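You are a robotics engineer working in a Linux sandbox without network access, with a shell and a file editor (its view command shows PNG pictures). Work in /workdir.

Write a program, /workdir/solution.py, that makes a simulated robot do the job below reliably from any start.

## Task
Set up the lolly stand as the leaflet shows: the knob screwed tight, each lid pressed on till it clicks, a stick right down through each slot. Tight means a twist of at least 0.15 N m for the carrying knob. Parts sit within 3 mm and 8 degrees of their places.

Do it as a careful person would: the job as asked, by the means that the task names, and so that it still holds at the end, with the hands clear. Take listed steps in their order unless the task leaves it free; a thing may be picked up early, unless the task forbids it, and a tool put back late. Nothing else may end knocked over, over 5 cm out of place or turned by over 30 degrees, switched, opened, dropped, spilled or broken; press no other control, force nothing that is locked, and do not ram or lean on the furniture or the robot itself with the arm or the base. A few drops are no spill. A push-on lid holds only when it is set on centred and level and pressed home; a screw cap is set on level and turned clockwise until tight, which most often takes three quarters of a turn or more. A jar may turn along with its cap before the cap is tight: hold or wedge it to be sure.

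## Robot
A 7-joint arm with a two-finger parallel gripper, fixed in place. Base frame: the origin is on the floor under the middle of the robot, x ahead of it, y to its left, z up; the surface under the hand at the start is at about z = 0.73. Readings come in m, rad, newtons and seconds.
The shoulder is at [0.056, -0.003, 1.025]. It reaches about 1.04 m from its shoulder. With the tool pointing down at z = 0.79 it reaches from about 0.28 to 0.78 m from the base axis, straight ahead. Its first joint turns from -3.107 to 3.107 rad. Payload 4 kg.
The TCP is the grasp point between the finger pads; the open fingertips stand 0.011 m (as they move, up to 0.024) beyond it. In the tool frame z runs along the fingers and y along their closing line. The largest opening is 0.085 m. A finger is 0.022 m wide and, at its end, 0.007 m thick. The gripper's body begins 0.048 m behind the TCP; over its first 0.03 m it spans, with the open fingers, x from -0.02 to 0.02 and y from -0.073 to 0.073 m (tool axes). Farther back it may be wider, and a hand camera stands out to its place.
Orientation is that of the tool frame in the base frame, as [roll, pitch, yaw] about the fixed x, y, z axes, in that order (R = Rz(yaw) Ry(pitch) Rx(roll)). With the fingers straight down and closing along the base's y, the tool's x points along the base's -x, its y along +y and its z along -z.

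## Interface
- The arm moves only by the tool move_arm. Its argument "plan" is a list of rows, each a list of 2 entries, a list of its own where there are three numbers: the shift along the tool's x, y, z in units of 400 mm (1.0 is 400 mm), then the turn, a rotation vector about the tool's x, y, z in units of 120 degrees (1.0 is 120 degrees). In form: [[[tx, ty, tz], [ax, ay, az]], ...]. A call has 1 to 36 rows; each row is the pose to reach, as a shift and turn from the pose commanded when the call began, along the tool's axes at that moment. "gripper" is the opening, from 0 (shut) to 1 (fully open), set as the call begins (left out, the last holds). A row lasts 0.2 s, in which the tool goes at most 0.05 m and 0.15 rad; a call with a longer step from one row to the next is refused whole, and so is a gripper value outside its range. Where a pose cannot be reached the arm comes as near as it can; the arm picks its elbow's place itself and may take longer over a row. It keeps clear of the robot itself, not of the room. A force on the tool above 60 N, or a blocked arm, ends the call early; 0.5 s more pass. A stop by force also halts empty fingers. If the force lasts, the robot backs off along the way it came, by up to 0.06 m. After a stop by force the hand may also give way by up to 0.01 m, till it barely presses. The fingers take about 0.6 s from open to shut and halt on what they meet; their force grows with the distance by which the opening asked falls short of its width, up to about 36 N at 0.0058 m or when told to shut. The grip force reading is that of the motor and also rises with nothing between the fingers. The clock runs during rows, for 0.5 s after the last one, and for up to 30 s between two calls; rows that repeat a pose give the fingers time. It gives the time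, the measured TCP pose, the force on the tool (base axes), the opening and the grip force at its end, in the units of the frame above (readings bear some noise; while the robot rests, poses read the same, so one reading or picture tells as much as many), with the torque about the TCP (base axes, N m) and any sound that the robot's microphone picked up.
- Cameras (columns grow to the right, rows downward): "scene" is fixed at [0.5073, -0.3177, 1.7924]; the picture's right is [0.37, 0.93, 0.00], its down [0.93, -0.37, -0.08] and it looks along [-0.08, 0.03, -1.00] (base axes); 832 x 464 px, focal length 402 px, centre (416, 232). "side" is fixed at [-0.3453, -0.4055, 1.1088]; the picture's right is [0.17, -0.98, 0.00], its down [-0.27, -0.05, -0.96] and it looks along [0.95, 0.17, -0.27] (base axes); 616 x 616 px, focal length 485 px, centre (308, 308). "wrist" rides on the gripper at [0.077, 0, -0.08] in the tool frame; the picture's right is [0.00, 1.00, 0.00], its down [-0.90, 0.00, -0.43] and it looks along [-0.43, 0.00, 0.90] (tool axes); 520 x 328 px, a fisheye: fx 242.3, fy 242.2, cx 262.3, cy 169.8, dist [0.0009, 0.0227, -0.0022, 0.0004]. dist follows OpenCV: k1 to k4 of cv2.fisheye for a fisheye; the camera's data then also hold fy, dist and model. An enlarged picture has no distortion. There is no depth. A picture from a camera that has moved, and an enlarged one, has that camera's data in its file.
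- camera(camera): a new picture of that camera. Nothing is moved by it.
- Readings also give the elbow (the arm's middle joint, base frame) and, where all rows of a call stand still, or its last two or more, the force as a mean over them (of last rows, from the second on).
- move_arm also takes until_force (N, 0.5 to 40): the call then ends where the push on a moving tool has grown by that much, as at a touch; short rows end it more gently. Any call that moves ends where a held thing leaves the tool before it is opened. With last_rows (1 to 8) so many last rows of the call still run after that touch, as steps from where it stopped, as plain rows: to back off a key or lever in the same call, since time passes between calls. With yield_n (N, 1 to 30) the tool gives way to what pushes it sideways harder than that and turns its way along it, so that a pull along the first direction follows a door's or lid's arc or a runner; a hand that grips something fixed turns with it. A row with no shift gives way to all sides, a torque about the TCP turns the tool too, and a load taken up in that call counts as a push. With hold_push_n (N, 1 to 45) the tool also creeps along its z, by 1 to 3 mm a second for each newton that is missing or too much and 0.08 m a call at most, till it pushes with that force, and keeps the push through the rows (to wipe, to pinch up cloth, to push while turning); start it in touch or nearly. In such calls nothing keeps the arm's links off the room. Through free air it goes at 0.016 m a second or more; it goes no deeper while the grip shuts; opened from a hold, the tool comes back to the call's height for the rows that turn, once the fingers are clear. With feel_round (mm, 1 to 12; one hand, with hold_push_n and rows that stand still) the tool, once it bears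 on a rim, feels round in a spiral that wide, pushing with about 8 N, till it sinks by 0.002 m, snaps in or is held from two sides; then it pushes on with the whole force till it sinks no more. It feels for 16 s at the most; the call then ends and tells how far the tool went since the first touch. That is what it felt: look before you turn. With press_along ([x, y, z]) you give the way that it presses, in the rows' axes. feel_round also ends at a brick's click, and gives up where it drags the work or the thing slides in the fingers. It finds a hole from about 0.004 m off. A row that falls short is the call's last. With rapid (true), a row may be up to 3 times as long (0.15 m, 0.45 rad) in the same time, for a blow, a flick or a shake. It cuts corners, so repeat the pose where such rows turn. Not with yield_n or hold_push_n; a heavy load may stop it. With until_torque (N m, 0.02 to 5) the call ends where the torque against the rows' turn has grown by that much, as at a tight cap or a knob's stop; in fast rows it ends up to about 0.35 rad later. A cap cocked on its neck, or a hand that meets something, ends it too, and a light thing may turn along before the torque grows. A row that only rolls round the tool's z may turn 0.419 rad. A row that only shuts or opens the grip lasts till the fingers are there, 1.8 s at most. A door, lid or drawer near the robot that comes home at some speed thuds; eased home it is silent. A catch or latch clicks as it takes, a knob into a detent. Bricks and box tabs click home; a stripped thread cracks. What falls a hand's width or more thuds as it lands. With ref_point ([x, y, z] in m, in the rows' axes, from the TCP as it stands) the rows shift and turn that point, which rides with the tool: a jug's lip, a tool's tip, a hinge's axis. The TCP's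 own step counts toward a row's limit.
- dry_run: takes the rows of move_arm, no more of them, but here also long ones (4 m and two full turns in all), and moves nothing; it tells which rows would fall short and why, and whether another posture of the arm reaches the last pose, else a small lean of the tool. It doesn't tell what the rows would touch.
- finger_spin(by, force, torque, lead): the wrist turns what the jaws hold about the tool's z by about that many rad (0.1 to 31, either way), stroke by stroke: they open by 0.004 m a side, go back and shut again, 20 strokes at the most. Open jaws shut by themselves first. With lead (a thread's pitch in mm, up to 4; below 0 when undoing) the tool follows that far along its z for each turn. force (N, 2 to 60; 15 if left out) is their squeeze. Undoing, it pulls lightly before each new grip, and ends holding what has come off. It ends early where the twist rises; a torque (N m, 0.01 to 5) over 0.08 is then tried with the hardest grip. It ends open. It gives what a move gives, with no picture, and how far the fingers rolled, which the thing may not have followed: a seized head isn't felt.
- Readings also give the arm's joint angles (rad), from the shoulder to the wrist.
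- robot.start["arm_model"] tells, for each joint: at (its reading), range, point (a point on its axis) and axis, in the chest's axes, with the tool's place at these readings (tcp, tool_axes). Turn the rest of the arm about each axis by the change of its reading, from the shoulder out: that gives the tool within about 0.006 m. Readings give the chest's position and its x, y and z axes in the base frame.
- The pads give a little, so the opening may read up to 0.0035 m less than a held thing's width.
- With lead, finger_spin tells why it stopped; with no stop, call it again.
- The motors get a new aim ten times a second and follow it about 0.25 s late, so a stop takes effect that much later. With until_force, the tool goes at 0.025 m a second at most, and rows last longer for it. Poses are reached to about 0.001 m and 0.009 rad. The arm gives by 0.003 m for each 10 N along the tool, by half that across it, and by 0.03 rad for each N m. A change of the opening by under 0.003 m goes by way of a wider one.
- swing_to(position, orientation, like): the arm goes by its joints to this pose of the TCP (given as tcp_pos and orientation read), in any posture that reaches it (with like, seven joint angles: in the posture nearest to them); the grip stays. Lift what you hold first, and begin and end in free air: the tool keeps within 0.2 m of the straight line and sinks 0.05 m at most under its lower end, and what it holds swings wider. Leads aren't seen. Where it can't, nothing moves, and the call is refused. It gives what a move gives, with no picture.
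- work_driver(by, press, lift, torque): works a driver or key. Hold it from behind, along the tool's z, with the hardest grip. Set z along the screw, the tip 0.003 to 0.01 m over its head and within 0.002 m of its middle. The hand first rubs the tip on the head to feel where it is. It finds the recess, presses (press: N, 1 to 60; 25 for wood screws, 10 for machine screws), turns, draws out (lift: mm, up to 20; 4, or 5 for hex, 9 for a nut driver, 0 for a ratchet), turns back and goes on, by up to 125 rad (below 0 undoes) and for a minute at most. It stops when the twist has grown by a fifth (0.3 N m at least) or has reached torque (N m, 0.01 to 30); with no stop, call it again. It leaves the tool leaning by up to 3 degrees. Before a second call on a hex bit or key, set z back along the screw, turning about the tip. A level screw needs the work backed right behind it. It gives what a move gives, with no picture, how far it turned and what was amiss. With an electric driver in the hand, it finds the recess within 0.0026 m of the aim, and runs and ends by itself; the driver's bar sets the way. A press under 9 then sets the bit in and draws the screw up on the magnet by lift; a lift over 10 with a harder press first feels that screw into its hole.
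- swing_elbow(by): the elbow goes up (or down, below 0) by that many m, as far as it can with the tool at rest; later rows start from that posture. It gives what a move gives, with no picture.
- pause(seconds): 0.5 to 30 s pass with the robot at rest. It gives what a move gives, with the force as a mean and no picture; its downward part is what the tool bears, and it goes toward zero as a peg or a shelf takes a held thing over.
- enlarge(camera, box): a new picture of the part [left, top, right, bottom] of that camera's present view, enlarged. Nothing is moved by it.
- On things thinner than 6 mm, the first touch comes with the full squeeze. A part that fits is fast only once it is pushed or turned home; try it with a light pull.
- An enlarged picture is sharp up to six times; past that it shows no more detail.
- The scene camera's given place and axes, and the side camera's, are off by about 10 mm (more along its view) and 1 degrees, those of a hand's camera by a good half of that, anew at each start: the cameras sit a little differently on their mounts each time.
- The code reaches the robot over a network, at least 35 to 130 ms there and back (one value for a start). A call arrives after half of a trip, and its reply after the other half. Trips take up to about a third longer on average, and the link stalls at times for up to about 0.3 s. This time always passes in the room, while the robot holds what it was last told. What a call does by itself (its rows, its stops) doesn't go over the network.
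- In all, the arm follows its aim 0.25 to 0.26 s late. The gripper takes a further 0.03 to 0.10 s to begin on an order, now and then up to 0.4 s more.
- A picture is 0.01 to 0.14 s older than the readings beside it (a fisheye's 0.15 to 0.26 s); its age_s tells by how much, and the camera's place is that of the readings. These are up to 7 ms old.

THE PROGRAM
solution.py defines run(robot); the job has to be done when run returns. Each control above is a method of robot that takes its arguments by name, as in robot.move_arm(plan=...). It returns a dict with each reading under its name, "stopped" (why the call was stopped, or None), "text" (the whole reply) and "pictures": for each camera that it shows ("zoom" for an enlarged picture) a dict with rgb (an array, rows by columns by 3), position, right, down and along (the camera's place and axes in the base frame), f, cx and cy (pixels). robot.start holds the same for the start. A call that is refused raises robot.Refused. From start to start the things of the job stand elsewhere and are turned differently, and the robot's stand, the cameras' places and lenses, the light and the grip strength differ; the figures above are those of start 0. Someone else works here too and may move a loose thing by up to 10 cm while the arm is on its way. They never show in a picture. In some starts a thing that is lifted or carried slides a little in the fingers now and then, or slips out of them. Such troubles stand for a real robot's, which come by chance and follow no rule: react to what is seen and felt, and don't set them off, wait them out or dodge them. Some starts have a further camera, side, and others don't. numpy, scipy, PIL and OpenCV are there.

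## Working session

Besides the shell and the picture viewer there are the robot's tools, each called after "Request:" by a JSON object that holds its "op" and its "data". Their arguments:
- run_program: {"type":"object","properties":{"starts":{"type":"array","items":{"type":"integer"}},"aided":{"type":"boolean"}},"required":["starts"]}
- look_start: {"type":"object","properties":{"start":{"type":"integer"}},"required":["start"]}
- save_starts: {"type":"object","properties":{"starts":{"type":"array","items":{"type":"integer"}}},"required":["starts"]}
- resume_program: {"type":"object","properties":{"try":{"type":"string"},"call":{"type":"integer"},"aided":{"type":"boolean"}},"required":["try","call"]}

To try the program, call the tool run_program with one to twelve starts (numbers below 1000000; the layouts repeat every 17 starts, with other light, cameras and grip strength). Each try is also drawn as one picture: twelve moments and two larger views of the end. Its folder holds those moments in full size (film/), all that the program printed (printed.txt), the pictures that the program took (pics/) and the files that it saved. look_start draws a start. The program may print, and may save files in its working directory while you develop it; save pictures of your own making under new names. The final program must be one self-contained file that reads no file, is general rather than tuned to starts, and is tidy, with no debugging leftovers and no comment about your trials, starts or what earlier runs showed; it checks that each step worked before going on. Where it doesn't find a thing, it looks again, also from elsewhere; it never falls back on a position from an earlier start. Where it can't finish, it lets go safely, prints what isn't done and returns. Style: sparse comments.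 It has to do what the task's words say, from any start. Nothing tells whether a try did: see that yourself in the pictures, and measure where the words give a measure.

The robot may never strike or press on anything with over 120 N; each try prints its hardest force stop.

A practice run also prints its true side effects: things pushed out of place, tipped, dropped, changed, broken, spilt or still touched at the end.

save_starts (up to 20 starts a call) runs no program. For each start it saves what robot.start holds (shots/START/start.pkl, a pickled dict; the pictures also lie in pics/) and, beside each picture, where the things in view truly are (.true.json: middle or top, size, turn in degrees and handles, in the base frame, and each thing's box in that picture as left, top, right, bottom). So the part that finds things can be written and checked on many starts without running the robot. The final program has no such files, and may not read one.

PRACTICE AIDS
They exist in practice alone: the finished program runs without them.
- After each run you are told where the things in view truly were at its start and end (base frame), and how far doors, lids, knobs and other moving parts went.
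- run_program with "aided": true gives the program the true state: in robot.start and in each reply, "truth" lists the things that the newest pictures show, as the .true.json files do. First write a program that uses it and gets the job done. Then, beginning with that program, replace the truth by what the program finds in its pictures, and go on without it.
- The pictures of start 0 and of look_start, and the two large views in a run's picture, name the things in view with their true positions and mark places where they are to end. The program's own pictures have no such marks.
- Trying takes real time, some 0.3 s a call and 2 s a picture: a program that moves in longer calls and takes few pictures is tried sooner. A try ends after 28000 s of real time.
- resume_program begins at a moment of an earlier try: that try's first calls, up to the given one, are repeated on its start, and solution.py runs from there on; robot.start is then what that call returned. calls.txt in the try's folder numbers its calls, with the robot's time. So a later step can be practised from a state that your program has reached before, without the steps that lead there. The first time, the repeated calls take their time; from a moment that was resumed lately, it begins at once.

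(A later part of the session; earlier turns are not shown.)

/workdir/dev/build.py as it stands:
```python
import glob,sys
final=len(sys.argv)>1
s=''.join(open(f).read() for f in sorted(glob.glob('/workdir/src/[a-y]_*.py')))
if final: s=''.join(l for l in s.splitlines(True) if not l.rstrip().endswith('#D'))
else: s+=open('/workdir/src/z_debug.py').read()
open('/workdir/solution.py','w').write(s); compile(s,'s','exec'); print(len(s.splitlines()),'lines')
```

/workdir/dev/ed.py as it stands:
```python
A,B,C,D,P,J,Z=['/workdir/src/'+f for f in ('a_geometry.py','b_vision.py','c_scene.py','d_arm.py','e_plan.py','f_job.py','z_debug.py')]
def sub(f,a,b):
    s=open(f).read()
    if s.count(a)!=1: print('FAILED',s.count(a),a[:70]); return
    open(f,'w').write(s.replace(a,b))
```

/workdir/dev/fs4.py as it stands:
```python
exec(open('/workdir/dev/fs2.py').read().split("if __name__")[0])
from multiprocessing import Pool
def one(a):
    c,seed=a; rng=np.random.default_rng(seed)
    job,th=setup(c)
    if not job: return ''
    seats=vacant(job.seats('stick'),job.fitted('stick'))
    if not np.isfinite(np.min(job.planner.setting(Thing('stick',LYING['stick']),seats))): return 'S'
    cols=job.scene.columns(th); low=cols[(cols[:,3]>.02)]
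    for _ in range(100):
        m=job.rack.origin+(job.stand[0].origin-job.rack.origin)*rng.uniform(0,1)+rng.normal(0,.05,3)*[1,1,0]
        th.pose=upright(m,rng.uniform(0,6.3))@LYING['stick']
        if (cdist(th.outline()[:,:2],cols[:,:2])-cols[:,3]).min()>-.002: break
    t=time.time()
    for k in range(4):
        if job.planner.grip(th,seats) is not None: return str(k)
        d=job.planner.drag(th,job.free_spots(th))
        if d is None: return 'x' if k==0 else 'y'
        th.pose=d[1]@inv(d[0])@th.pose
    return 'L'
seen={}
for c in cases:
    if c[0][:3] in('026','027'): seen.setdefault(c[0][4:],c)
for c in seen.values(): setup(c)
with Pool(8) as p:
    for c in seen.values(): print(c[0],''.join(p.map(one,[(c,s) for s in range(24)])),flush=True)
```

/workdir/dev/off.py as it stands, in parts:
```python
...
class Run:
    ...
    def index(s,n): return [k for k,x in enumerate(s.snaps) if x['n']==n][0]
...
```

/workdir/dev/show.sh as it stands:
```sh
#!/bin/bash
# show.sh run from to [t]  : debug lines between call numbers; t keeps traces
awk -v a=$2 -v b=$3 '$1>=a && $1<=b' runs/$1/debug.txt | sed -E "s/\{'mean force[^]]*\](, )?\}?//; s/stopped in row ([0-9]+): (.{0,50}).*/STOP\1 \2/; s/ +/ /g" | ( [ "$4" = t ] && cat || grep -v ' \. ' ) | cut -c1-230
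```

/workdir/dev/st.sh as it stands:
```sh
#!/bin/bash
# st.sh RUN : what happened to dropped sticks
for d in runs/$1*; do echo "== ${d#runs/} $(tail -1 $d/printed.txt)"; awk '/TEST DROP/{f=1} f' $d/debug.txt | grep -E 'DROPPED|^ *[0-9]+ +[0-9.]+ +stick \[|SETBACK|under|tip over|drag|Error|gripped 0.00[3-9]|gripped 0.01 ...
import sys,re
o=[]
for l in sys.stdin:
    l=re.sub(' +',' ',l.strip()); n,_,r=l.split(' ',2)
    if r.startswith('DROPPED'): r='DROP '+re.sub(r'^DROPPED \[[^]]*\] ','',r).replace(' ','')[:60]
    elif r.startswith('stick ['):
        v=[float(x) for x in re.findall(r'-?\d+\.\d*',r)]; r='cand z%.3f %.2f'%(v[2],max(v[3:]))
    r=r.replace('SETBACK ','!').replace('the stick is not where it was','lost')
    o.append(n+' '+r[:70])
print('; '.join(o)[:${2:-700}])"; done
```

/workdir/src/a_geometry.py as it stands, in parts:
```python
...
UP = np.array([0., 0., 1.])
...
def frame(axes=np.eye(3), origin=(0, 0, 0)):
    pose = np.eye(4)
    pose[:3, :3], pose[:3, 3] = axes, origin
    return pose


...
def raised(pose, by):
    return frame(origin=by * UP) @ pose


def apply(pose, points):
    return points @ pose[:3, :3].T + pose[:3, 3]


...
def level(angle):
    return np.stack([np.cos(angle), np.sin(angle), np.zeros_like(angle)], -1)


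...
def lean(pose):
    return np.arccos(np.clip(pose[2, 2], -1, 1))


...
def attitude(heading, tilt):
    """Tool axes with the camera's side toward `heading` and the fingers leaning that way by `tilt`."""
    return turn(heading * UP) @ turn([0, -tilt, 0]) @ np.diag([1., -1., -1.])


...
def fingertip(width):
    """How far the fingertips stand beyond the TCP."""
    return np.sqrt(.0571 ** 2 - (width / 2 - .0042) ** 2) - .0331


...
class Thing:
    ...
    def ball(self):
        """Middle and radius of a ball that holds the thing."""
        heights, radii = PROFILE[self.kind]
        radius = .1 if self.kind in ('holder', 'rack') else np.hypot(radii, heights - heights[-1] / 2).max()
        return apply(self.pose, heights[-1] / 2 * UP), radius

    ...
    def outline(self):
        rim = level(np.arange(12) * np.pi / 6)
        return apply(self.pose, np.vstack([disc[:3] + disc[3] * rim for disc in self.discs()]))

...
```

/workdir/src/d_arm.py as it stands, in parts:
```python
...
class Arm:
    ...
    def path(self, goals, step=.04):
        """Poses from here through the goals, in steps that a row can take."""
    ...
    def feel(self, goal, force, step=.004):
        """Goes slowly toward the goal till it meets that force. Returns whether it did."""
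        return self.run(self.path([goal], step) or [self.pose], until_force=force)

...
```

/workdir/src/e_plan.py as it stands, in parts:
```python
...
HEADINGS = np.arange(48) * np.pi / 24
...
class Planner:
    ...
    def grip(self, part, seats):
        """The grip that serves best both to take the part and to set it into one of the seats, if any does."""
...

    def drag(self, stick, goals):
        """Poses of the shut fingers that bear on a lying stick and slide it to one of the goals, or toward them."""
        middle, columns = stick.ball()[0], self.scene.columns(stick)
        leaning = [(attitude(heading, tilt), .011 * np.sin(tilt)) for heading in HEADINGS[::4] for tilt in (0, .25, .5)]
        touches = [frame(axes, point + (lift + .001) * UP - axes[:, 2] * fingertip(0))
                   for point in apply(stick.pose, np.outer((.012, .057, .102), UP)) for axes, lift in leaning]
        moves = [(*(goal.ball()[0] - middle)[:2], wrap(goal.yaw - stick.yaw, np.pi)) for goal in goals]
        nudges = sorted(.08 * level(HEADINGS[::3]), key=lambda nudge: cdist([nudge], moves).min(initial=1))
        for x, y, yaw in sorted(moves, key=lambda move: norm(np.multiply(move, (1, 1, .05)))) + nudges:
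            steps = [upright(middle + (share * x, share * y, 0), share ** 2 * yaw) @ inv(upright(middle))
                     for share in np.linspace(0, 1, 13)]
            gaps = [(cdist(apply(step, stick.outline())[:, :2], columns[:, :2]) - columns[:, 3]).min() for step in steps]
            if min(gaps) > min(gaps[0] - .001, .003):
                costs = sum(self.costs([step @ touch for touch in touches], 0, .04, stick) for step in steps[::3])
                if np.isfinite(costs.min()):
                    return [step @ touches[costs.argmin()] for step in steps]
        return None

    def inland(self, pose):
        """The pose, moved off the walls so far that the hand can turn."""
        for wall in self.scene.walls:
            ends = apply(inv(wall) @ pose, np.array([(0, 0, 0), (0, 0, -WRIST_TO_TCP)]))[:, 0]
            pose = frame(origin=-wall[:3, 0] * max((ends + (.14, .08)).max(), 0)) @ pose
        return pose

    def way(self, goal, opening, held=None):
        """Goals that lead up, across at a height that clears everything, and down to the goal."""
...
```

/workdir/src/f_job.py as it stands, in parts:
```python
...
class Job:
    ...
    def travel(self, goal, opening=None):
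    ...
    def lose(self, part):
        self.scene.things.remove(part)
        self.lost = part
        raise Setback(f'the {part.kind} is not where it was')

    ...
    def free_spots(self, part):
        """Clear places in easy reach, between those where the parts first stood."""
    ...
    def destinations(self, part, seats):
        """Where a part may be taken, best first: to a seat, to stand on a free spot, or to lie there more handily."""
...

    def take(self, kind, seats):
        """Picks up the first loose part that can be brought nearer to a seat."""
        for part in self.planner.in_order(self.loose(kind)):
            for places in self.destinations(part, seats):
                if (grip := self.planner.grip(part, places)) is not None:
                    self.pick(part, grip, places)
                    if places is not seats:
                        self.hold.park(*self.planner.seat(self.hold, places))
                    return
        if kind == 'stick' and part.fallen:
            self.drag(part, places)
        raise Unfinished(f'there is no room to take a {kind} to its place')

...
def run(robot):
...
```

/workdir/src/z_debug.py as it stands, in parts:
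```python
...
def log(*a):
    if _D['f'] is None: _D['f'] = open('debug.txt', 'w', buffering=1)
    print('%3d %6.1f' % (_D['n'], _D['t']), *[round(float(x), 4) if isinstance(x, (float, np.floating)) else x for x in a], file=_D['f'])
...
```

```bash
cd /workdir && python - <<'E'
exec(open('dev/ed.py').read())
s=open(P).read()
a=s.index('    def drag(self'); b=s.index('    def inland(')
s=s[:a]+'''    def drag(self, stick, spots):
        """A pose of the shut fingers that bears on a lying stick, and a clear shift toward one of the spots."""
        columns, shares = self.scene.columns(stick), np.linspace(0, 1, 9)
        leaning = [(attitude(heading, tilt), .011 * np.sin(tilt)) for heading in HEADINGS[::4] for tilt in (0, .25, .5)]
        touches = [frame(axes, point + (lift + .001) * UP - axes[:, 2] * fingertip(0))
                   for point in apply(stick.pose, np.outer((.057, .018, .096), UP)) for axes, lift in leaning]
        for shift in sorted(.08 * level(HEADINGS[::3]), key=lambda by: cdist([stick.ball()[0] + by], spots).min()):
            gaps = [(cdist((stick.outline() + share * shift)[:, :2], columns[:, :2]) - columns[:, 3]).min()
                    for share in shares]
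            if min(gaps) > min(gaps[0] - .001, .003):
                costs = sum(self.costs([frame(origin=share * shift) @ touch for touch in touches], 0, .04, stick)
                            for share in shares[::2])
                if np.isfinite(costs.min()):
                    return touches[costs.argmin()], shift
        return None, None

'''+s[b:]
open(P,'w').write(s)
s=open(J).read()
a=s.index('    def drag(self'); b=s.index('    def take(')
s=s[:a]+'''    def drag(self, stick):
        """Slides a lying stick that cannot be pinched into the open, if there is a way."""
        arm, (touch, shift) = self.arm, self.planner.drag(stick, self.free_spots(stick))
        if touch is not None:
            log('drag', touch[:3, 3], shift, np.pi - lean(touch))  #D
            self.travel(raised(touch, .02), 0)
            arm.feel(raised(touch, -.006), 4)
            arm.run(arm.path([frame(origin=shift) @ arm.pose], .008), np.inf, hold_push_n=5)
            stick.pose = frame(origin=shift) @ stick.pose
            self.lose(stick)

'''+s[b:]
s=s.replace("""        if kind == 'stick' and part.fallen:
            self.drag(part, places)
""","""        if kind == 'stick' and part.fallen:
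            self.drag(part)
""")
open(J,'w').write(s)
s=open('dev/fs4.py').read()
s=s.replace("""        d=job.planner.drag(th,job.free_spots(th))
        if d is None: return 'x' if k==0 else 'y'
        th.pose=d[1]@inv(d[0])@th.pose
""","""        if job.planner.grip(th,list(job.destinations(th,seats))[-1]) is not None: return 'abcd'[k]
        d=job.planner.drag(th,job.free_spots(th))
        if d[0] is None: return 'x' if k==0 else 'y'
        th.pose=frame(origin=d[1])@th.pose
""").replace('Pool(8)','Pool(2)')
open('dev/fs4.py','w').write(s)
E
time OMP_NUM_THREADS=1 OPENBLAS_NUM_THREADS=1 timeout 570 python dev/fs4.py
```

```text
026_start34 x0020x1001x210Lx20021x01
026_start36 a1a00a10aaa0xaab0aba0b0a
026_start37 
026_start38 a1b00a1a0a000a1baab0000a
026_start40 01a00aa0a0001a1axa1a0a0a
026_start41 10100a00000000xxx00a00aa
026_start43 1a10b1a0000aaaa000100100
026_start45 0000101xa00x0a0a0a010aa0
real	3m29.421s
user	6m2.971s
sys	0m22.468s
```

```bash
cd /workdir && python dev/build.py && grep -n '^DROPS' solution.py
```

```text
1834 lines
1808:DROPS = {'stick': 2}
```

Request:
{"op": "run_program", "data": {"starts": [34,36,37,38,40,41,43,45], "aided": true}}

```text
start 34: the program ran to its end; ended at 1455 s after 708 calls; force stops 0; side effects: none; picture: runs/037_start34/film.png
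truly, at the start (base frame, m): lolly stand base middle [0.598, -0.36, 0.777], turned -137.0 degrees; ring holder middle [0.831, -0.265, 0.741], turned -105.0 degrees; lolly mould middle [0.415, -0.345, 0.767], turned -107.0 degrees; lolly stick middle [0.521, -0.53, 0.795], turned -35.0 degrees; lolly mould middle [0.223, -0.395, 0.767], turned 147.0 degrees; lolly stick middle [0.502, -0.557, 0.795], turned -35.0 degrees; lolly mould middle [0.273, -0.314, 0.767], turned -64.0 degrees; lolly stick middle [0.483, -0.585, 0.795], turned -35.0 degrees; lolly mould middle [0.459, -0.445, 0.767], turned 38.0 degrees; lolly stick middle [0.466, -0.609, 0.795], turned -35.0 degrees; lolly mould middle [0.307, -0.416, 0.767], turned 17.0 degrees; lolly stick middle [0.446, -0.637, 0.795], turned -35.0 degrees; lolly mould middle [0.339, -0.562, 0.767], turned -49.0 degrees; lolly stick middle [0.429, -0.662, 0.795], turned -35.0 degrees; carrying knob middle [0.524, -0.162, 0.759], turned -2.0 degrees; mould lid middle [0.655, -0.131, 0.741], turned 100.0 degrees
truly, at the end (base frame, m): lolly stand base middle [0.594, -0.357, 0.777], turned -139.0 degrees; ring holder middle [0.594, -0.357, 0.798], turned -139.0 degrees; lolly mould middle [0.652, -0.376, 0.776], turned -81.0 degrees; lolly stick middle [0.535, -0.368, 0.737], turned 67.0 degrees; lolly mould middle [0.64, -0.316, 0.776], turned -148.0 degrees; lolly stick middle [0.639, -0.317, 0.799], turned -20.0 degrees; lolly mould middle [0.546, -0.396, 0.776], turned -109.0 degrees; lolly stick middle [0.488, -0.466, 0.735], turned -123.0 degrees; lolly mould middle [0.583, -0.295, 0.776], turned 6.0 degrees; lolly stick middle [0.604, -0.418, 0.799], turned -18.0 degrees; lolly mould middle [0.605, -0.417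, 0.776], turned 35.0 degrees; lolly stick middle [0.652, -0.377, 0.799], turned -19.0 degrees; lolly mould middle [0.535, -0.337, 0.776], turned -22.0 degrees; lolly stick middle [0.546, -0.396, 0.799], turned -20.0 degrees; carrying knob middle [0.594, -0.357, 0.838], turned -24.0 degrees; mould lid middle [0.583, -0.295, 0.814], turned -19.0 degrees
Stopped: the stick is not where it was.
Not fitted: 2 x stick.

start 36: the program ran to its end; ended at 1075 s after 492 calls; force stops 0; side effects: none; picture: runs/037_start36/film.png
truly, at the start (base frame, m): lolly stand base middle [0.637, -0.01, 0.777], turned 176.0 degrees; ring holder middle [0.732, 0.24, 0.741], turned -54.0 degrees; lolly mould middle [0.548, -0.149, 0.767], turned 12.0 degrees; lolly stick middle [0.742, -0.148, 0.795], turned -5.0 degrees; lolly mould middle [0.422, -0.09, 0.767], turned 128.0 degrees; lolly stick middle [0.739, -0.18, 0.795], turned -5.0 degrees; lolly mould middle [0.643, -0.171, 0.767], turned -29.0 degrees; lolly stick middle [0.735, -0.214, 0.795], turned -5.0 degrees; lolly mould middle [0.429, -0.349, 0.767], turned -96.0 degrees; lolly stick middle [0.733, -0.243, 0.795], turned -5.0 degrees; lolly mould middle [0.54, -0.215, 0.767], turned -94.0 degrees; lolly stick middle [0.729, -0.278, 0.795], turned -5.0 degrees; lolly mould middle [0.441, -0.274, 0.767], turned 169.0 degrees; lolly stick middle [0.727, -0.307, 0.795], turned -5.0 degrees; carrying knob middle [0.441, 0.054, 0.759], turned -140.0 degrees; mould lid middle [0.498, 0.294, 0.741], turned 3.0 degrees
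truly, at the end (base frame, m): lolly stand base middle [0.636, -0.011, 0.777], turned 176.0 degrees; ring holder middle [0.636, -0.011, 0.798], turned -65.0 degrees; lolly mould middle [0.698, -0.017, 0.776], turned 60.0 degrees; lolly stick middle [0.61, 0.044, 0.799], turned -4.0 degrees; lolly mould middle [0.671, 0.039, 0.776], turned 152.0 degrees; lolly stick middle [0.671, 0.039, 0.799], turned -7.0 degrees; lolly mould middle [0.573, -0.006, 0.776], turned -95.0 degrees; lolly stick middle [0.599, -0.063, 0.799], turned 175.0 degrees; lolly mould middle [0.663, -0.068, 0.776], turned -116.0 degrees; lolly stick middle [0.663, -0.068, 0.799], turned -4.0 degrees; lolly mould middle [0.61, 0.044, 0.776], turned -136.0 degrees; lolly stick middle [0.573, -0.007, 0.799], turned -4.0 degrees; lolly mould middle [0.6, -0.063, 0.776], turned -83.0 degrees; lolly stick middle [0.699, -0.017, 0.799], turned -5.0 degrees; carrying knob middle [0.636, -0.011, 0.838], turned -166.0 degrees; mould lid middle [0.61, 0.044, 0.814], turned -4.0 degrees
The lolly stand is set up.

start 37: the program ran to its end; ended at 1438 s after 691 calls; force stops 0; side effects: none; picture: runs/037_start37/film.png
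truly, at the start (base frame, m): lolly stand base middle [0.671, 0.107, 0.777], turned -87.0 degrees; ring holder middle [0.735, 0.348, 0.741], turned -60.0 degrees; lolly mould middle [0.486, 0.137, 0.767], turned -85.0 degrees; lolly stick middle [0.725, -0.061, 0.795], turned -1.0 degrees; lolly mould middle [0.839, -0.227, 0.767], turned -14.0 degrees; lolly stick middle [0.724, -0.093, 0.795], turned -1.0 degrees; lolly mould middle [0.398, -0.125, 0.767], turned 34.0 degrees; lolly stick middle [0.724, -0.127, 0.795], turned -1.0 degrees; lolly mould middle [0.529, -0.055, 0.767], turned 119.0 degrees; lolly stick middle [0.724, -0.157, 0.795], turned -1.0 degrees; lolly mould middle [0.54, 0.025, 0.767], turned -154.0 degrees; lolly stick middle [0.723, -0.191, 0.795], turned -1.0 degrees; lolly mould middle [0.584, -0.153, 0.767], turned -94.0 degrees; lolly stick middle [0.723, -0.221, 0.795], turned -1.0 degrees; carrying knob middle [0.418, 0.095, 0.759], turned -21.0 degrees; mould lid middle [0.487, 0.442, 0.741], turned -176.0 degrees
truly, at the end (base frame, m): lolly stand base middle [0.671, 0.106, 0.777], turned -88.0 degrees; ring holder middle [0.671, 0.107, 0.798], turned -88.0 degrees; lolly mould middle [0.674, 0.044, 0.776], turned -154.0 degrees; lolly stick middle [0.62, 0.075, 0.799], turned -149.0 degrees; lolly mould middle [0.617, 0.136, 0.776], turned 26.0 degrees; lolly stick middle [0.669, 0.17, 0.799], turned 34.0 degrees; lolly mould middle [0.619, 0.074, 0.776], turned 95.0 degrees; lolly stick middle [0.726, 0.079, 0.799], turned 32.0 degrees; lolly mould middle [0.726, 0.078, 0.776], turned 135.0 degrees; lolly stick middle [0.616, 0.136, 0.799], turned 32.0 degrees; lolly mould middle [0.67, 0.17, 0.776], turned -119.0 degrees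; lolly stick middle [0.724, 0.139, 0.799], turned 32.0 degrees; lolly mould middle [0.724, 0.14, 0.776], turned -47.0 degrees; lolly stick middle [0.674, 0.044, 0.799], turned 32.0 degrees; carrying knob middle [0.671, 0.106, 0.838], turned -40.0 degrees; mould lid middle [0.617, 0.136, 0.814], turned 32.0 degrees
The lolly stand is set up.

start 38: the program ran to its end; ended at 880 s after 436 calls; force stops 0; side effects: lolly stick is still touched; picture: runs/037_start38/film.png
truly, at the start (base frame, m): lolly stand base middle [0.639, 0.005, 0.777], turned -109.0 degrees; ring holder middle [0.725, 0.258, 0.741], turned -60.0 degrees; lolly mould middle [0.587, -0.176, 0.767], turned 35.0 degrees; lolly stick middle [0.725, -0.139, 0.795], turned 0.0 degrees; lolly mould middle [0.422, -0.062, 0.767], turned -58.0 degrees; lolly stick middle [0.725, -0.171, 0.795], turned 0.0 degrees; lolly mould middle [0.451, -0.198, 0.767], turned 101.0 degrees; lolly stick middle [0.725, -0.205, 0.795], turned 0.0 degrees; lolly mould middle [0.525, -0.286, 0.767], turned -149.0 degrees; lolly stick middle [0.725, -0.235, 0.795], turned 0.0 degrees; lolly mould middle [0.875, -0.272, 0.767], turned 43.0 degrees; lolly stick middle [0.725, -0.269, 0.795], turned 0.0 degrees; lolly mould middle [0.608, -0.313, 0.767], turned 14.0 degrees; lolly stick middle [0.725, -0.299, 0.795], turned 0.0 degrees; carrying knob middle [0.472, 0.073, 0.759], turned -114.0 degrees; mould lid middle [0.443, 0.314, 0.741], turned 113.0 degrees
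truly, at the end (base frame, m): lolly stand base middle [0.639, 0.004, 0.777], turned -111.0 degrees; ring holder middle [0.64, 0.005, 0.798], turned -111.0 degrees; lolly mould middle [0.662, 0.062, 0.776], turned 119.0 degrees; lolly stick middle [0.725, -0.14, 0.795], turned 0.0 degrees; lolly mould middle [0.578, -0.006, 0.776], turned -41.0 degrees; lolly stick middle [0.725, -0.172, 0.795], turned 0.0 degrees; lolly mould middle [0.678, -0.043, 0.776], turned 80.0 degrees; lolly stick middle [0.725, -0.204, 0.795], turned 1.0 degrees; lolly mould middle [0.618, -0.054, 0.776], turned 130.0 degrees; lolly stick middle [0.725, -0.236, 0.795], turned 0.0 degrees; lolly mould middle [0.601, 0.054, 0.776], turned 0.0 degrees; lolly stick middle [0.725, -0.268, 0.795], turned 0.0 degrees; lolly mould middle [0.701, 0.013, 0.776], turned 44.0 degrees; lolly stick middle [0.549, -0.067, 1.271], turned 78.0 degrees; carrying knob middle [0.639, 0.004, 0.838], turned -134.0 degrees; mould lid middle [0.578, -0.006, 0.814], turned -171.0 degrees
solution.py:859: RuntimeWarning: invalid value encountered in sqrt
  excess = norm(wrist[:2]) - np.sqrt(REACH ** 2 - wrist[2] ** 2)
  r = _umath_linalg.det(a, signature=signature)
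Stopped: SVD did not converge.
Not fitted: 6 x stick.

start 40: the program ran to its end; ended at 1589 s after 761 calls; force stops 0; side effects: none; picture: runs/037_start40/film.png
truly, at the start (base frame, m): lolly stand base middle [0.628, 0.327, 0.777], turned -3.0 degrees; ring holder middle [0.731, 0.553, 0.741], turned -60.0 degrees; lolly mould middle [0.364, 0.24, 0.767], turned 130.0 degrees; lolly stick middle [0.751, 0.18, 0.795], turned -9.0 degrees; lolly mould middle [0.628, -0.026, 0.767], turned 92.0 degrees; lolly stick middle [0.747, 0.148, 0.795], turned -9.0 degrees; lolly mould middle [0.55, 0.114, 0.767], turned -121.0 degrees; lolly stick middle [0.741, 0.114, 0.795], turned -9.0 degrees; lolly mould middle [0.442, 0.294, 0.767], turned 36.0 degrees; lolly stick middle [0.737, 0.085, 0.795], turned -9.0 degrees; lolly mould middle [0.805, -0.074, 0.767], turned 87.0 degrees; lolly stick middle [0.732, 0.051, 0.795], turned -9.0 degrees; lolly mould middle [0.648, 0.144, 0.767], turned -57.0 degrees; lolly stick middle [0.728, 0.022, 0.795], turned -9.0 degrees; carrying knob middle [0.372, 0.348, 0.759], turned -175.0 degrees; mould lid middle [0.344, 0.57, 0.741], turned -22.0 degrees
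truly, at the end (base frame, m): lolly stand base middle [0.628, 0.327, 0.777], turned -4.0 degrees; ring holder middle [0.628, 0.327, 0.798], turned -124.0 degrees; lolly mould middle [0.656, 0.272, 0.776], turned 75.0 degrees; lolly stick middle [0.754, 0.181, 0.795], turned -8.0 degrees; lolly mould middle [0.6, 0.382, 0.776], turned 174.0 degrees; lolly stick middle [0.6, 0.381, 0.799], turned 57.0 degrees; lolly mould middle [0.663, 0.378, 0.776], turned -78.0 degrees; lolly stick middle [0.662, 0.378, 0.799], turned -122.0 degrees; lolly mould middle [0.691, 0.323, 0.776], turned 15.0 degrees; lolly stick middle [0.656, 0.271, 0.799], turned 57.0 degrees; lolly mould middle [0.593, 0.275, 0.776], turned 122.0 degrees; lolly stick middle [0.738, 0.052, 0.795], turned -8.0 degrees; lolly mould middle [0.567, 0.33, 0.776], turned -76.0 degrees; lolly stick middle [0.733, 0.022, 0.795], turned -8.0 degrees; carrying knob middle [0.628, 0.327, 0.838], turned -170.0 degrees; mould lid middle [0.656, 0.272, 0.814], turned -122.0 degrees
Stopped: the stick is not where it was.
Not fitted: 3 x stick.

start 41: the program ran to its end; ended at 1413 s after 643 calls; force stops 0; side effects: none; picture: runs/037_start41/film.png
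truly, at the start (base frame, m): lolly stand base middle [0.682, 0.216, 0.777], turned -96.0 degrees; ring holder middle [0.73, 0.448, 0.741], turned -59.0 degrees; lolly mould middle [0.556, 0.093, 0.767], turned 172.0 degrees; lolly stick middle [0.725, 0.061, 0.795], turned 0.0 degrees; lolly mould middle [0.651, 0.03, 0.767], turned 115.0 degrees; lolly stick middle [0.725, 0.029, 0.795], turned 0.0 degrees; lolly mould middle [0.453, 0.129, 0.767], turned 177.0 degrees; lolly stick middle [0.725, -0.005, 0.795], turned 0.0 degrees; lolly mould middle [0.421, 0.259, 0.767], turned 118.0 degrees; lolly stick middle [0.725, -0.035, 0.795], turned 0.0 degrees; lolly mould middle [0.548, -0.09, 0.767], turned -75.0 degrees; lolly stick middle [0.725, -0.069, 0.795], turned 0.0 degrees; lolly mould middle [0.632, -0.081, 0.767], turned -119.0 degrees; lolly stick middle [0.725, -0.099, 0.795], turned 0.0 degrees; carrying knob middle [0.497, 0.25, 0.759], turned -175.0 degrees; mould lid middle [0.378, 0.509, 0.741], turned -31.0 degrees
truly, at the end (base frame, m): lolly stand base middle [0.682, 0.217, 0.777], turned -96.0 degrees; ring holder middle [0.682, 0.216, 0.798], turned -97.0 degrees; lolly mould middle [0.739, 0.24, 0.776], turned -172.0 degrees; lolly stick middle [0.632, 0.252, 0.799], turned 23.0 degrees; lolly mould middle [0.625, 0.191, 0.776], turned 129.0 degrees; lolly stick middle [0.731, 0.178, 0.799], turned 24.0 degrees; lolly mould middle [0.632, 0.252, 0.776], turned 117.0 degrees; lolly stick middle [0.405, 0.472, 0.731], turned -58.0 degrees; lolly mould middle [0.69, 0.277, 0.776], turned 133.0 degrees; lolly stick middle [0.689, 0.277, 0.799], turned 23.0 degrees; lolly mould middle [0.731, 0.179, 0.776], turned -74.0 degrees; lolly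 stick middle [0.624, 0.191, 0.799], turned 22.0 degrees; lolly mould middle [0.674, 0.155, 0.776], turned -161.0 degrees; lolly stick middle [0.674, 0.155, 0.799], turned 25.0 degrees; carrying knob middle [0.682, 0.217, 0.838], turned 172.0 degrees; mould lid middle [0.69, 0.277, 0.814], turned 23.0 degrees
Stopped: the stick is not where it was.
Not fitted: 1 x stick.

start 43: the program ran to its end; ended at 982 s after 434 calls; force stops 0; side effects: none; picture: runs/037_start43/film.png
truly, at the start (base frame, m): lolly stand base middle [0.613, 0.173, 0.777], turned -85.0 degrees; ring holder middle [0.729, 0.394, 0.741], turned -59.0 degrees; lolly mould middle [0.569, 0.012, 0.767], turned 44.0 degrees; lolly stick middle [0.661, 0.054, 0.795], turned 3.0 degrees; lolly mould middle [0.419, -0.066, 0.767], turned -133.0 degrees; lolly stick middle [0.663, 0.022, 0.795], turned 3.0 degrees; lolly mould middle [0.821, -0.168, 0.767], turned -59.0 degrees; lolly stick middle [0.665, -0.012, 0.795], turned 3.0 degrees; lolly mould middle [0.741, 0.154, 0.767], turned -78.0 degrees; lolly stick middle [0.666, -0.041, 0.795], turned 3.0 degrees; lolly mould middle [0.436, 0.097, 0.767], turned 115.0 degrees; lolly stick middle [0.668, -0.076, 0.795], turned 3.0 degrees; lolly mould middle [0.611, -0.18, 0.767], turned 12.0 degrees; lolly stick middle [0.67, -0.105, 0.795], turned 3.0 degrees; carrying knob middle [0.512, 0.326, 0.759], turned -93.0 degrees; mould lid middle [0.279, 0.409, 0.741], turned 83.0 degrees
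truly, at the end (base frame, m): lolly stand base middle [0.613, 0.173, 0.777], turned -86.0 degrees; ring holder middle [0.612, 0.173, 0.798], turned -85.0 degrees; lolly mould middle [0.557, 0.199, 0.776], turned 9.0 degrees; lolly stick middle [0.656, 0.115, 0.737], turned 45.0 degrees; lolly mould middle [0.662, 0.208, 0.776], turned -89.0 degrees; lolly stick middle [0.662, 0.207, 0.799], turned 35.0 degrees; lolly mould middle [0.616, 0.111, 0.776], turned -26.0 degrees; lolly stick middle [0.561, 0.137, 0.799], turned -146.0 degrees; lolly mould middle [0.561, 0.137, 0.776], turned -83.0 degrees; lolly stick middle [0.668, 0.145, 0.799], turned 35.0 degrees; lolly mould middle [0.608, 0.234, 0.776], turned -163.0 degrees; lolly stick middle [0.607, 0.234, 0.799], turned 35.0 degrees; lolly mould middle [0.668, 0.145, 0.776], turned 37.0 degrees; lolly stick middle [0.616, 0.111, 0.799], turned 19.0 degrees; carrying knob middle [0.613, 0.173, 0.838], turned -125.0 degrees; mould lid middle [0.616, 0.111, 0.814], turned -161.0 degrees
Stopped: there is no room to take a stick to its place.
Not fitted: 1 x stick.

start 45: the program ran to its end; ended at 945 s after 424 calls; force stops 0; side effects: none; picture: runs/037_start45/film.png
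truly, at the start (base frame, m): lolly stand base middle [0.607, 0.034, 0.777], turned 0.0 degrees; ring holder middle [0.741, 0.303, 0.741], turned -62.0 degrees; lolly mould middle [0.736, 0.113, 0.767], turned 96.0 degrees; lolly stick middle [0.736, -0.023, 0.795], turned -1.0 degrees; lolly mould middle [0.609, -0.265, 0.767], turned 136.0 degrees; lolly stick middle [0.736, -0.055, 0.795], turned -1.0 degrees; lolly mould middle [0.468, 0.035, 0.767], turned -68.0 degrees; lolly stick middle [0.735, -0.089, 0.795], turned -1.0 degrees; lolly mould middle [0.425, 0.152, 0.767], turned -127.0 degrees; lolly stick middle [0.734, -0.119, 0.795], turned -1.0 degrees; lolly mould middle [0.612, -0.104, 0.767], turned 170.0 degrees; lolly stick middle [0.733, -0.153, 0.795], turned -1.0 degrees; lolly mould middle [0.478, -0.052, 0.767], turned -69.0 degrees; lolly stick middle [0.732, -0.183, 0.795], turned -1.0 degrees; carrying knob middle [0.402, 0.067, 0.759], turned 149.0 degrees; mould lid middle [0.5, 0.375, 0.741], turned -90.0 degrees
truly, at the end (base frame, m): lolly stand base middle [0.61, 0.035, 0.777], turned 0.0 degrees; ring holder middle [0.61, 0.035, 0.798], turned -60.0 degrees; lolly mould middle [0.672, 0.035, 0.776], turned 95.0 degrees; lolly stick middle [0.578, -0.017, 0.799], turned -2.0 degrees; lolly mould middle [0.642, 0.089, 0.776], turned -141.0 degrees; lolly stick middle [0.64, -0.019, 0.799], turned 0.0 degrees; lolly mould middle [0.549, 0.036, 0.776], turned -60.0 degrees; lolly stick middle [0.641, 0.089, 0.799], turned 0.0 degrees; lolly mould middle [0.58, 0.089, 0.776], turned 151.0 degrees; lolly stick middle [0.671, 0.034, 0.799], turned -1.0 degrees; lolly mould middle [0.64, -0.019, 0.776], turned 111.0 degrees; lolly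 stick middle [0.549, 0.036, 0.799], turned 0.0 degrees; lolly mould middle [0.578, -0.017, 0.776], turned -1.0 degrees; lolly stick middle [0.58, 0.089, 0.799], turned 0.0 degrees; carrying knob middle [0.61, 0.035, 0.838], turned 120.0 degrees; mould lid middle [0.672, 0.035, 0.814], turned -1.0 degrees
The lolly stand is set up.
```

```bash
cd /workdir && dev/st.sh 037 900; echo; grep -n 'SETBACK' runs/037_start38/debug.txt | cut -c1-150 | head -20
```

```text
== 037_start34 Not fitted: 2 x stick.
338 DROP [([0.535,-0.368,0.737],90)]; 346 !lost; 354 cand z0.765 0.46; 356 cand z0.759 0.53; 358 cand z0.763 0.44; 360 cand z0.769 0.61; 361 !the arm fell short; 363 !the arm fell short; 365 !the arm fell short; 368 !lost; 378 cand z0.754 0.23; 380 cand z0.767 0.62; 423 DROP [([0.535,-0.368,0.737],90),([0.544,-0.453,0.735],86)]; 431 !lost; 439 cand z0.736 1.00; 446 gripped 0.0102; 446 under 0.037; 460 gripped 0.0099; 460 under 0.0371; 478 !lost; 486 cand z0.734 0.98; 493 !lost; 501 cand z0.733 0.98; 508 !lost; 516 cand z0.733 0.99; 523 !lost; 531 cand z0.734 0.99; 538 !lost; 546 cand z0.733 1.00; 553 !lost; 561 cand z0.734 0.98; 568 !lost; 576 cand z0.733 0.98; 583 !lost; 591 cand z0.734 1.00; 598 !lost; 606 cand z0.734 0.99; 613 !lost; 621 cand z0.733 0.98; 628 !lost; 636 cand z0.733 0.99; 643 !lost; 651 cand z0.733 1.00; 658 !lost; 666 cand z0.740 0.79; 673 !lost; 681 cand z0.738 0.97;
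== 037_start36 The lolly stand is set up.
340 DROP [([0.736,-0.056,0.735],86)]; 348 !lost; 356 cand z0.734 0.98; 362 gripped 0.0097; 362 under 0.0378; 376 gripped 0.0098; 445 DROP [([0.599,-0.063,0.799],179),([0.694,-0.151,0.731],90)]; 453 !lost; 461 cand z0.733 1.00; 468 gripped 0.0099; 480 gripped 0.01
== 037_start37 The lolly stand is set up.
311 DROP [([0.711,0.018,0.735],86)]; 319 !lost; 327 cand z0.737 0.98; 333 gripped 0.0097; 333 under 0.0486; 347 gripped 0.0101; 347 under 0.0538; 361 gripped 0.01; 380 !the rack is not where it was; 445 DROP [([0.72,-0.022,0.731],90),([0.616,0.136,0.799],179)]; 453 !lost; 461 cand z0.732 0.96; 469 !lost; 477 cand z0.732 0.98; 484 !lost; 492 cand z0.732 1.00; 499 !lost; 507 cand z0.733 0.98; 514 !lost; 522 cand z0.733 1.00; 529 !lost; 537 cand z0.733 0.98; 544 !lost; 552 cand z0.733 0.99; 559 !lost; 567 cand z0.734 0.98; 574 !lost; 582 cand z0.733 1.00; 589 !lost; 597 cand z0.732 0.99; 605 !lost; 613 cand z0.733 0.98; 620 !lost; 628 cand z0.732 0.97; 635 !lost; 643 cand z0.733 0.99; 650 !lost; 658 cand z0.732 0.99; 665 !lost; 673 cand z0.732 0.97; 680 gripped 0.01; 680 under 0.0127
== 037_start38 Not fitted: 6 x stick.
305 DROP [([0.671,-0.203,0.752],68)]; 313 !lost; 321 cand z0.740 0.68; 334 !lost; 343 cand z0.755 0.88; 350 gripped 0.0101; 352 !the arm fell short; 356 !the arm fell short; 359 !the arm fell short; 362 !the arm fell short; 365 !the arm fell short; 368 !the arm fell short; 371 !the arm fell short; 374 !the arm fell short; 377 !the arm fell short; 380 !the arm fell short; 383 !the arm fell short; 386 !the arm fell short; 389 !the arm fell short; 392 !the arm fell short; 395 !the arm fell short; 398 !the arm fell short; 401 !the arm fell short; 404 !the arm fell short; 407 !the arm fell short; raise did not converge");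 numpy.linalg.LinAlgError: did not converge
== 037_start40 Not fitted: 3 x stick.
308 DROP [([0.669,0.187,0.731],90)]; 316 !lost; 324 cand z0.731 0.97; 331 !lost; 339 cand z0.732 0.97; 346 !lost; 354 cand z0.732 0.98; 361 !lost; 369 cand z0.734 0.95; 376 !lost; 384 cand z0.732 0.99; 391 !lost; 399 cand z0.731 1.00; 406 !lost; 414 cand z0.732 0.98; 421 !lost; 429 cand z0.731 0.99; 436 !lost; 444 cand z0.731 0.96; 451 !lost; 459 cand z0.732 0.98; 466 !lost; 474 cand z0.738 0.90; 481 tip over 0.0022; 483 !lost; 491 cand z0.732 0.99; 498 !lost; 506 cand z0.731 0.99; 513 !lost; 521 cand z0.731 0.99; 528 !lost; 536 cand z0.731 0.99; 543 !lost; 551 cand z0.738 0.85; 558 tip over 0.0021; 560 !lost; 568 cand z0.729 1.00; 575 !lost; 583 cand z0.732 0.96; 591 !lost; 599 cand z0.732 0.97; 606 !lost; 614 cand z0.738 0.96; 621 tip over 0.0021; 623 !lost; 631 cand z0.732 0.99; 638 !lost; 646 cand z0.731 0.97; 653 !lost; 661 cand z0.732 0.99; 667 gripped 0.0098; 674 !stopped in row 5
== 037_start41 Not fitted: 1 x stick.
362 DROP [([0.73,0.099,0.753],113)]; 370 !lost; 378 cand z0.755 0.94; 395 drag [0.7171 0.0657 0.7941] [-0.08 0. 0. ] 0.0; 398 !lost; 406 cand z0.763 0.40; 406 cand z0.763 0.52; 406 cand z0.755 0.90; 406 drag [0.6435 0.0671 0.7906] [-0.0566 -0.0566 0. ] 0.0; 409 !lost; 417 cand z0.764 0.43; 417 cand z0.741 0.24; 417 cand z0.732 0.99; 417 drag [0.5712 0.0188 0.7559] [-0.0566 0.0566 0. ] 0.0; 421 !lost; 429 cand z0.764 0.53; 429 cand z0.732 1.00; 429 drag [0.5219 0.0691 0.7559] [-0.0566 0.0566 0. ] 0.0; 432 !lost; 440 cand z0.731 1.00; 440 drag [0.4725 0.1186 0.7559] [-0.0566 0.0566 0. ] 0.0; 443 !lost; 451 cand z0.732 0.99; 451 drag [0.4214 0.1681 0.7559] [-0.0566 0.0566 0. ] 0.0; 454 !lost; 462 cand z0.732 1.00; 462 drag [0.3698 0.22 0.7559] [0. 0.08 0. ] 0.0; 465 !lost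; 473 cand z0.732 1.00; 473 drag [0.4009 0.3069 0.7559] [-0. -0.08 0. ] 0.0; 476 !lost; 484 cand z0.731 1.00; 484 drag [0
== 037_start43 Not fitted: 1 x stick.
293 DROP [([0.656,0.115,0.737],90)]; 321 DROP [([0.656,0.115,0.737],90),([0.657,0.106,0.753],107)]; 329 !lost; 337 cand z0.736 0.68; 376 !lost; 384 cand z0.754 0.72; 403 drag [0.6674 0.0701 0.7898] [-0.0306 -0.0739 0. ] 0.0; 406 !lost; 414 cand z0.762 0.47; 414 cand z0.716 0.38; 414 cand z0.754 0.78; 420 gripped 0.0103; 420 under 0.011
== 037_start45 The lolly stand is set up.
298 DROP [([0.734,0.058,0.731],90)]; 306 !lost; 314 cand z0.732 1.00; 394 drag [0.7179 0.0939 0.7566] [-0.0306 0.0739 0. ] 0.0; 397 !lost; 405 cand z0.732 0.97; 412 gripped 0.0098

492:305  731.1 SETBACK the stick has slipped out
503:313  741.8 SETBACK the stick is not where it was
528:334  774.5 SETBACK the stick is not where it was
553:352  812.8 SETBACK the arm fell short
561:356  827.4 SETBACK the arm fell short
568:359  830.9 SETBACK the arm fell short
573:362  833.5 SETBACK the arm fell short
578:365  836.1 SETBACK the arm fell short
583:368  838.7 SETBACK the arm fell short
588:371  841.3 SETBACK the arm fell short
593:374  843.9 SETBACK the arm fell short
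598:377  846.5 SETBACK the arm fell short
603:380  849.1 SETBACK the arm fell short
608:383  851.8 SETBACK the arm fell short
613:386  854.4 SETBACK the arm fell short
618:389  857.0 SETBACK the arm fell short
623:392  859.6 SETBACK the arm fell short
628:395  862.2 SETBACK the arm fell short
633:398  864.9 SETBACK the arm fell short
638:401  867.5 SETBACK the arm fell short
```

```bash
cd /workdir && dev/show.sh 037_start37 461 470 t | cut -c1-200; echo; dev/show.sh 037_start40 324 332 t | cut -c1-200; echo; dev/show.sh 037_start38 343 360 t | cut -c1-200
```

```text
461 986.6 fallen stick 0.9117 0.0
461 986.6 stick [ 0.72 -0.0201 0.7324] [0.95 0.95 0.94 0.95 0.93 0.95 0.92 0.96 0.93 0.93 0.93 0.96 0.95 0.49]
461 986.6 grip stick [ 0.713 -0.0766 0.7318] style [0.103 0.37 ] heading 3.017 cost inf
461 986.6 grip stick [ 0.713 -0.0766 0.7318] style [ 0.067 -1.57 ] heading -1.6953 cost 2.3259
462 997.0 . 20 {'gripper': 0.23529411764705882} [ 0.7194 -0.0205 0.7817] d [-0.5 0.5 -1.6] F [-0.4, -0.2, 0.0] M 0.01 w 0.0197 j [ 0.3 1.3 1.1 0.9 -1. 1.4 -1.2] 
463 999.4 . elbow [ 0.0081 0.1336 -0.0722] [ 0.7196 -0.0203 0.7826] d [-0.3 0.7 -0.7] F [0.6, 0.1, -0.2] M 0.01 w 0.0197 j [ 0.1 1.1 0.4 0.9 -0.3 1.2 -1.5] {'out of reach, approached as far as the arm
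464 999.4 located stick share 1.00 shift [ 0.1 -0.8 -0. ] turn [-0. -0. 0.]
464 999.4 vs truth stick [0.1 1.2 0.8] yaw -0.1 tilt 90.0 90
465 1001.7 . 6 {'until_force': 5} [ 0.7186 -0.0215 0.7541] d [-1.4 0.3 6.8] F [-0.6, -0.3, 0.4] M 0.04 w 0.0197 j [ 0.1 1.1 0.4 0.9 -0.4 1.1 -1.5] STOP6 the force on the tool changed by as much as was
466 1002.5 . 1 {} [ 0.7188 -0.0216 0.7541] d [ 0.2 -0.1 0. ] F [0.7, 0.1, 0.1] M 0.03 w 0.0197 j [ 0.1 1.1 0.4 0.9 -0.4 1.1 -1.5] 
467 1002.5 located stick share 1.00 shift [ 0.2 0.6 -0. ] turn [-0. -0. 0.]
467 1002.5 vs truth stick [0.3 1.8 0.8] yaw -0.1 tilt 90.0 90
468 1004.4 . 4 {'gripper': 0.0} [ 0.7192 -0.0215 0.7556] d [-0. -0.2 1.3] F [-0.2, -0.2, 2.8] M 0.03 w 0.0 j [ 0.1 1.1 0.4 0.9 -0.4 1.1 -1.5] 
468 1004.4 gripped 0.0
469 1006.0 . 4 {'gripper': 0.23529411764705882} [ 0.7191 -0.0217 0.7544] d [-0.1 -0.4 0.1] F [-0.3, -0.2, 1.2] M 0.0 w 0.0201 j [ 0.1 1.1 0.4 0.9 -0.4 1.1 -1.5] 
469 1006.0 SETBACK the stick is not where it was
470 1007.4 . 4 {} [ 0.7184 -0.0214 0.7942] d [-0.8 -0.1 -0.1] F [0.0, -0.4, -0.2] M -0.01 w 0.0201 j [ 0.1 1.1 0.4 0.9 -0.3 1.2 -1.5] 

324 731.7 fallen stick 0.9192 0.0
324 731.7 stick [0.6683 0.1879 0.731 ] [0.97 0.96 0.96 0.96 0.96 0.96 0.96 0.96 0.96 0.97 0.97 0.97 0.97 0.9 ]
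324 731.7 grip stick [0.7165 0.1574 0.7309] style [0.103 0.37 ] heading -2.1346 cost inf
324 731.7 grip stick [0.6201 0.2183 0.7309] style [ 0.067 -1.57 ] heading 2.5778 cost 2.4519
325 745.0 . 25 {'gripper': 0.23529411764705882} [0.6644 0.1869 0.782 ] d [-3.1 -1.5 -0.4] F [0.2, -0.9, -0.1] M -0.02 w 0.02 j [ 0.1 1.1 -0.4 1. 0.4 1.1 2.1] 
326 745.0 located stick share 0.98 shift [ 0.7 -2. 0. ] turn [-0. 0. 0.1]
326 745.0 vs truth stick [ 0.1 -1. -0.1] yaw -0.2 tilt 90.0 90
327 747.5 . 6 {'until_force': 5} [0.6698 0.1891 0.754 ] d [1.5 2.6 7.6] F [-0.7, -0.2, -0.2] M -0.01 w 0.02 j [ 0.1 1.1 -0.4 1. 0.4 1.1 2.1] STOP6 the force on the tool changed by as much as was as
328 748.2 . 1 {} [0.6698 0.1892 0.754 ] d [0. 0.1 0. ] F [0.4, 0.1, 0.2] M 0.02 w 0.02 j [ 0.1 1.1 -0.4 1. 0.4 1.1 2.1] 
329 748.2 located stick share 0.98 shift [-0.5 0.1 0. ] turn [-0. -0. -0.]
329 748.2 vs truth stick [-0.4 -0.9 -0.1] yaw -0.2 tilt 90.0 90
330 750.0 . 4 {'gripper': 0.0} [0.6698 0.1892 0.754 ] d [ 0. 0.6 -0. ] F [-0.7, 0.9, 0.1] M 0.0 w 0.0 j [ 0.1 1.1 -0.4 1. 0.4 1.1 2.1] 
330 750.0 gripped 0.0
331 751.6 . 4 {'gripper': 0.23529411764705882} [0.6703 0.1892 0.7558] d [0.5 0.6 1.8] F [-0.7, -0.8, 2.7] M -0.02 w 0.02 j [ 0.1 1.1 -0.4 1. 0.4 1.1 2.1] 
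331 751.6 SETBACK the stick is not where it was
332 753.0 . 4 {} [0.67 0.1892 0.7925] d [ 0.2 0.6 -1.5] F [0.0, -0.2, -0.7] M -0.01 w 0.02 j [ 0.1 1.1 -0.4 1. 0.4 1.1 2.1] 

343 788.1 fallen stick 0.7956 0.0
343 788.1 stick [ 0.6709 -0.2029 0.755 ] [0.87 0.55 0.58 0.6 0.62 0.65 0.72 0.78 0.88 0.7 0.62 0.57 0.88 0.75]
343 788.1 grip stick [ 0.721 -0.1858 0.776 ] style [ 0.103 -0.97 ] heading 0.3286 cost 5.6621
344 795.2 . 12 {'gripper': 0.23529411764705882} [ 0.6191 -0.2183 0.7885] d [0.7 2.5 1.3] F [-0.1, -0.2, -0.4] M 0.02 w 0.0204 j [-1.4 1.3 -1. 1.9 -0.1 -0.1 1.5] 
345 800.3 . elbow [-0.1755 -0.1614 -0.1315] [ 0.6192 -0.2182 0.7886] d [0.8 2.6 1.4] F [-0.4, -0.1, 0.1] M -0.01 w 0.0204 j [-0.9 1. -0.2 1.9 1.3 -0.7 -0.3] {'out of reach, approached as far as the ar
346 800.3 located stick share 0.93 shift [-0.9 -0.5 -0. ] turn [-0. 0. -0.2]
346 800.3 vs truth stick [-0.9 -0.2 2.5] yaw 2.7 tilt 112.2 68
347 803.0 . 6 {'until_force': 5} [ 0.6164 -0.2205 0.7523] d [-1. 0.5 1.1] F [-0.7, -0.1, 0.4] M 0.0 w 0.0204 j [-0.9 1.1 -0.2 1.9 1.3 -0.7 -0.2] STOP6 the force on the tool changed by as much as was a
348 803.8 . 1 {} [ 0.6165 -0.2204 0.7523] d [ 0.1 0.1 -0. ] F [-0.2, -0.4, -0.8] M 0.0 w 0.0204 j [-0.9 1.1 -0.2 1.9 1.3 -0.7 -0.2] 
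349 803.8 located stick share 0.91 shift [-0. 0.1 -0. ] turn [-0. 0. 0.1]
349 803.8 vs truth stick [-0.9 -0.1 2.5] yaw 2.7 tilt 112.2 68
350 805.5 . 4 {'gripper': 0.0} [ 0.6165 -0.2204 0.7524] d [-0.4 0.4 -0.4] F [0.1, -0.6, -0.5] M -0.01 w 0.0101 j [-0.9 1.1 -0.2 1.9 1.3 -0.7 -0.2] 
350 805.5 gripped 0.0101
350 805.5 seat costs [2.4851 inf 6.1312 2.6199 2.953 2.5432]
351 807.9 . 9 {} [ 0.6182 -0.222 1.0327] d [ 1.3 -1.2 0.8] F [-0.1, 0.6, 0.6] M -0.02 w 0.0101 j [-0.9 0.5 -0.2 1.8 1.9 -0.8 -1.2] 
351 807.9 . swing [-0.04078536855357632, 0.3, 0, 1.5, 0, 1.3, 0.0] [ 0.6182 -0.222 1.0327] d [ 1.3 -1.2 0.8] F [-0.1, 0.6, 0.6] M -0.02 w 0.0101 j [-0.9 0.5 -0.2 1.8 1.9 -0.8 -1.2] 
351 807.9 unbend
352 812.8 . 36 {} [ 0.5927 -0.0895 1.0307] d [ 11.9 -64.8 61.3] F [0.2, 0.6, -0.7] M 0.01 w 0.0101 j [ 0.4 1.1 1.9 1.1 1.9 -2.1 -3.1] {'out of reach, approached as far as the arm can': 'row 19 (row 19
352 812.8 SETBACK the arm fell short
353 820.6 . 36 {} [ 0.5921 -0.0885 1.1206] d [-0.6 1. -0.5] F [0.3, 0.3, -0.7] M -0.01 w 0.0101 j [ 0.2 0.6 0.9 0.9 2.7 -1.8 1.1] 
354 824.1 . 15 {} [ 0.5913 -0.0891 1.1533] d [-1.4 0.4 -0.4] F [0.3, 1.2, -0.1] M 0.02 w 0.0101 j [ 0. 0.6 0.5 0.7 2.8 -1.9 2.6] 
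354 824.1 seat costs [2.5271 inf 6.1312 4.6199 2.953 2.5432]
355 825.2 . 2 {} [ 0.5913 -0.0891 1.1534] d [-1.4 0.4 -0.3] F [-0.9, 0.2, -0.1] M -0.02 w 0.0101 j [ 0. 0.6 0.5 0.7 2.8 -1.9 2.6] 
355 825.2 . swing [-0.04078536855357632, 0.3, 0, 1.5, 0, 1.3, 0.0] [ 0.5913 -0.0891 1.1534] d [-1.4 0.4 -0.3] F [-0.9, 0.2, -0.1] M -0.02 w 0.0101 j [ 0. 0.6 0.5 0.7 2.8 -1.9 2.6] 
355 825.2 unbend
356 827.4 . 36 {} [ 0.5886 -0.0644 1.1541] d [ 13.9 -78.4 147.8] F [1.1, 0.6, 0.0] M 0.0 w 0.0101 j [-0.1 0.6 0.1 0.7 3.1 -1.8 3.1] {'out of reach, approached as far as the arm can': 'row 7 (row 7: jo
356 827.4 SETBACK the arm fell short
357 828.6 . 7 {} [ 0.5587 -0.0596 1.2199] d [ 63.1 -6.8 -57.2] F [0.1, -0.1, 0.7] M -0.02 w 0.0101 j [-0.1 0.6 0.2 0.5 3. -2.1 3.1] {'out of reach, approached as far as the arm can': 'row 3 (row 3: jo
357 828.6 seat costs [4.4851 inf 6.1312 4.6199 4.953 2.5432]
358 829.6 . 2 {} [ 0.5587 -0.0596 1.2204] d [0. 0. 0.5] F [0.3, -1.4, -0.8] M 0.0 w 0.0101 j [-0.1 0.6 0.2 0.5 3. -2.1 3.1] 
358 829.6 . swing [-0.04078536855357632, 0.3, 0, 1.5, 0, 1.3, 0.0] [ 0.5587 -0.0596 1.2204] d [0. 0. 0.5] F [0.3, -1.4, -0.8] M 0.0 w 0.0101 j [-0.1 0.6 0.2 0.5 3. -2.1 3.1] 
358 829.6 unbend
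359 830.9 . 36 {} [ 0.5582 -0.0573 1.2198] d [-140. -90.1 250.4] F [0.2, -0.1, 0.0] M -0.02 w 0.0101 j [-0.1 0.6 0.2 0.5 3. -2.1 3.1] {'out of reach, approached as far as the arm can': 'row 3 (row 3: 
359 830.9 SETBACK the arm fell short
360 831.6 . 8 {} [ 0.544 -0.0547 1.2306] d [ 148.4 -16.6 -112.2] F [0.6, 0.0, 1.2] M 0.03 w 0.0101 j [-0.1 0.5 0.2 0.6 3.1 -2.1 3.1] {'out of reach, approached as far as the arm can': 'row 1 (row 1: j
```

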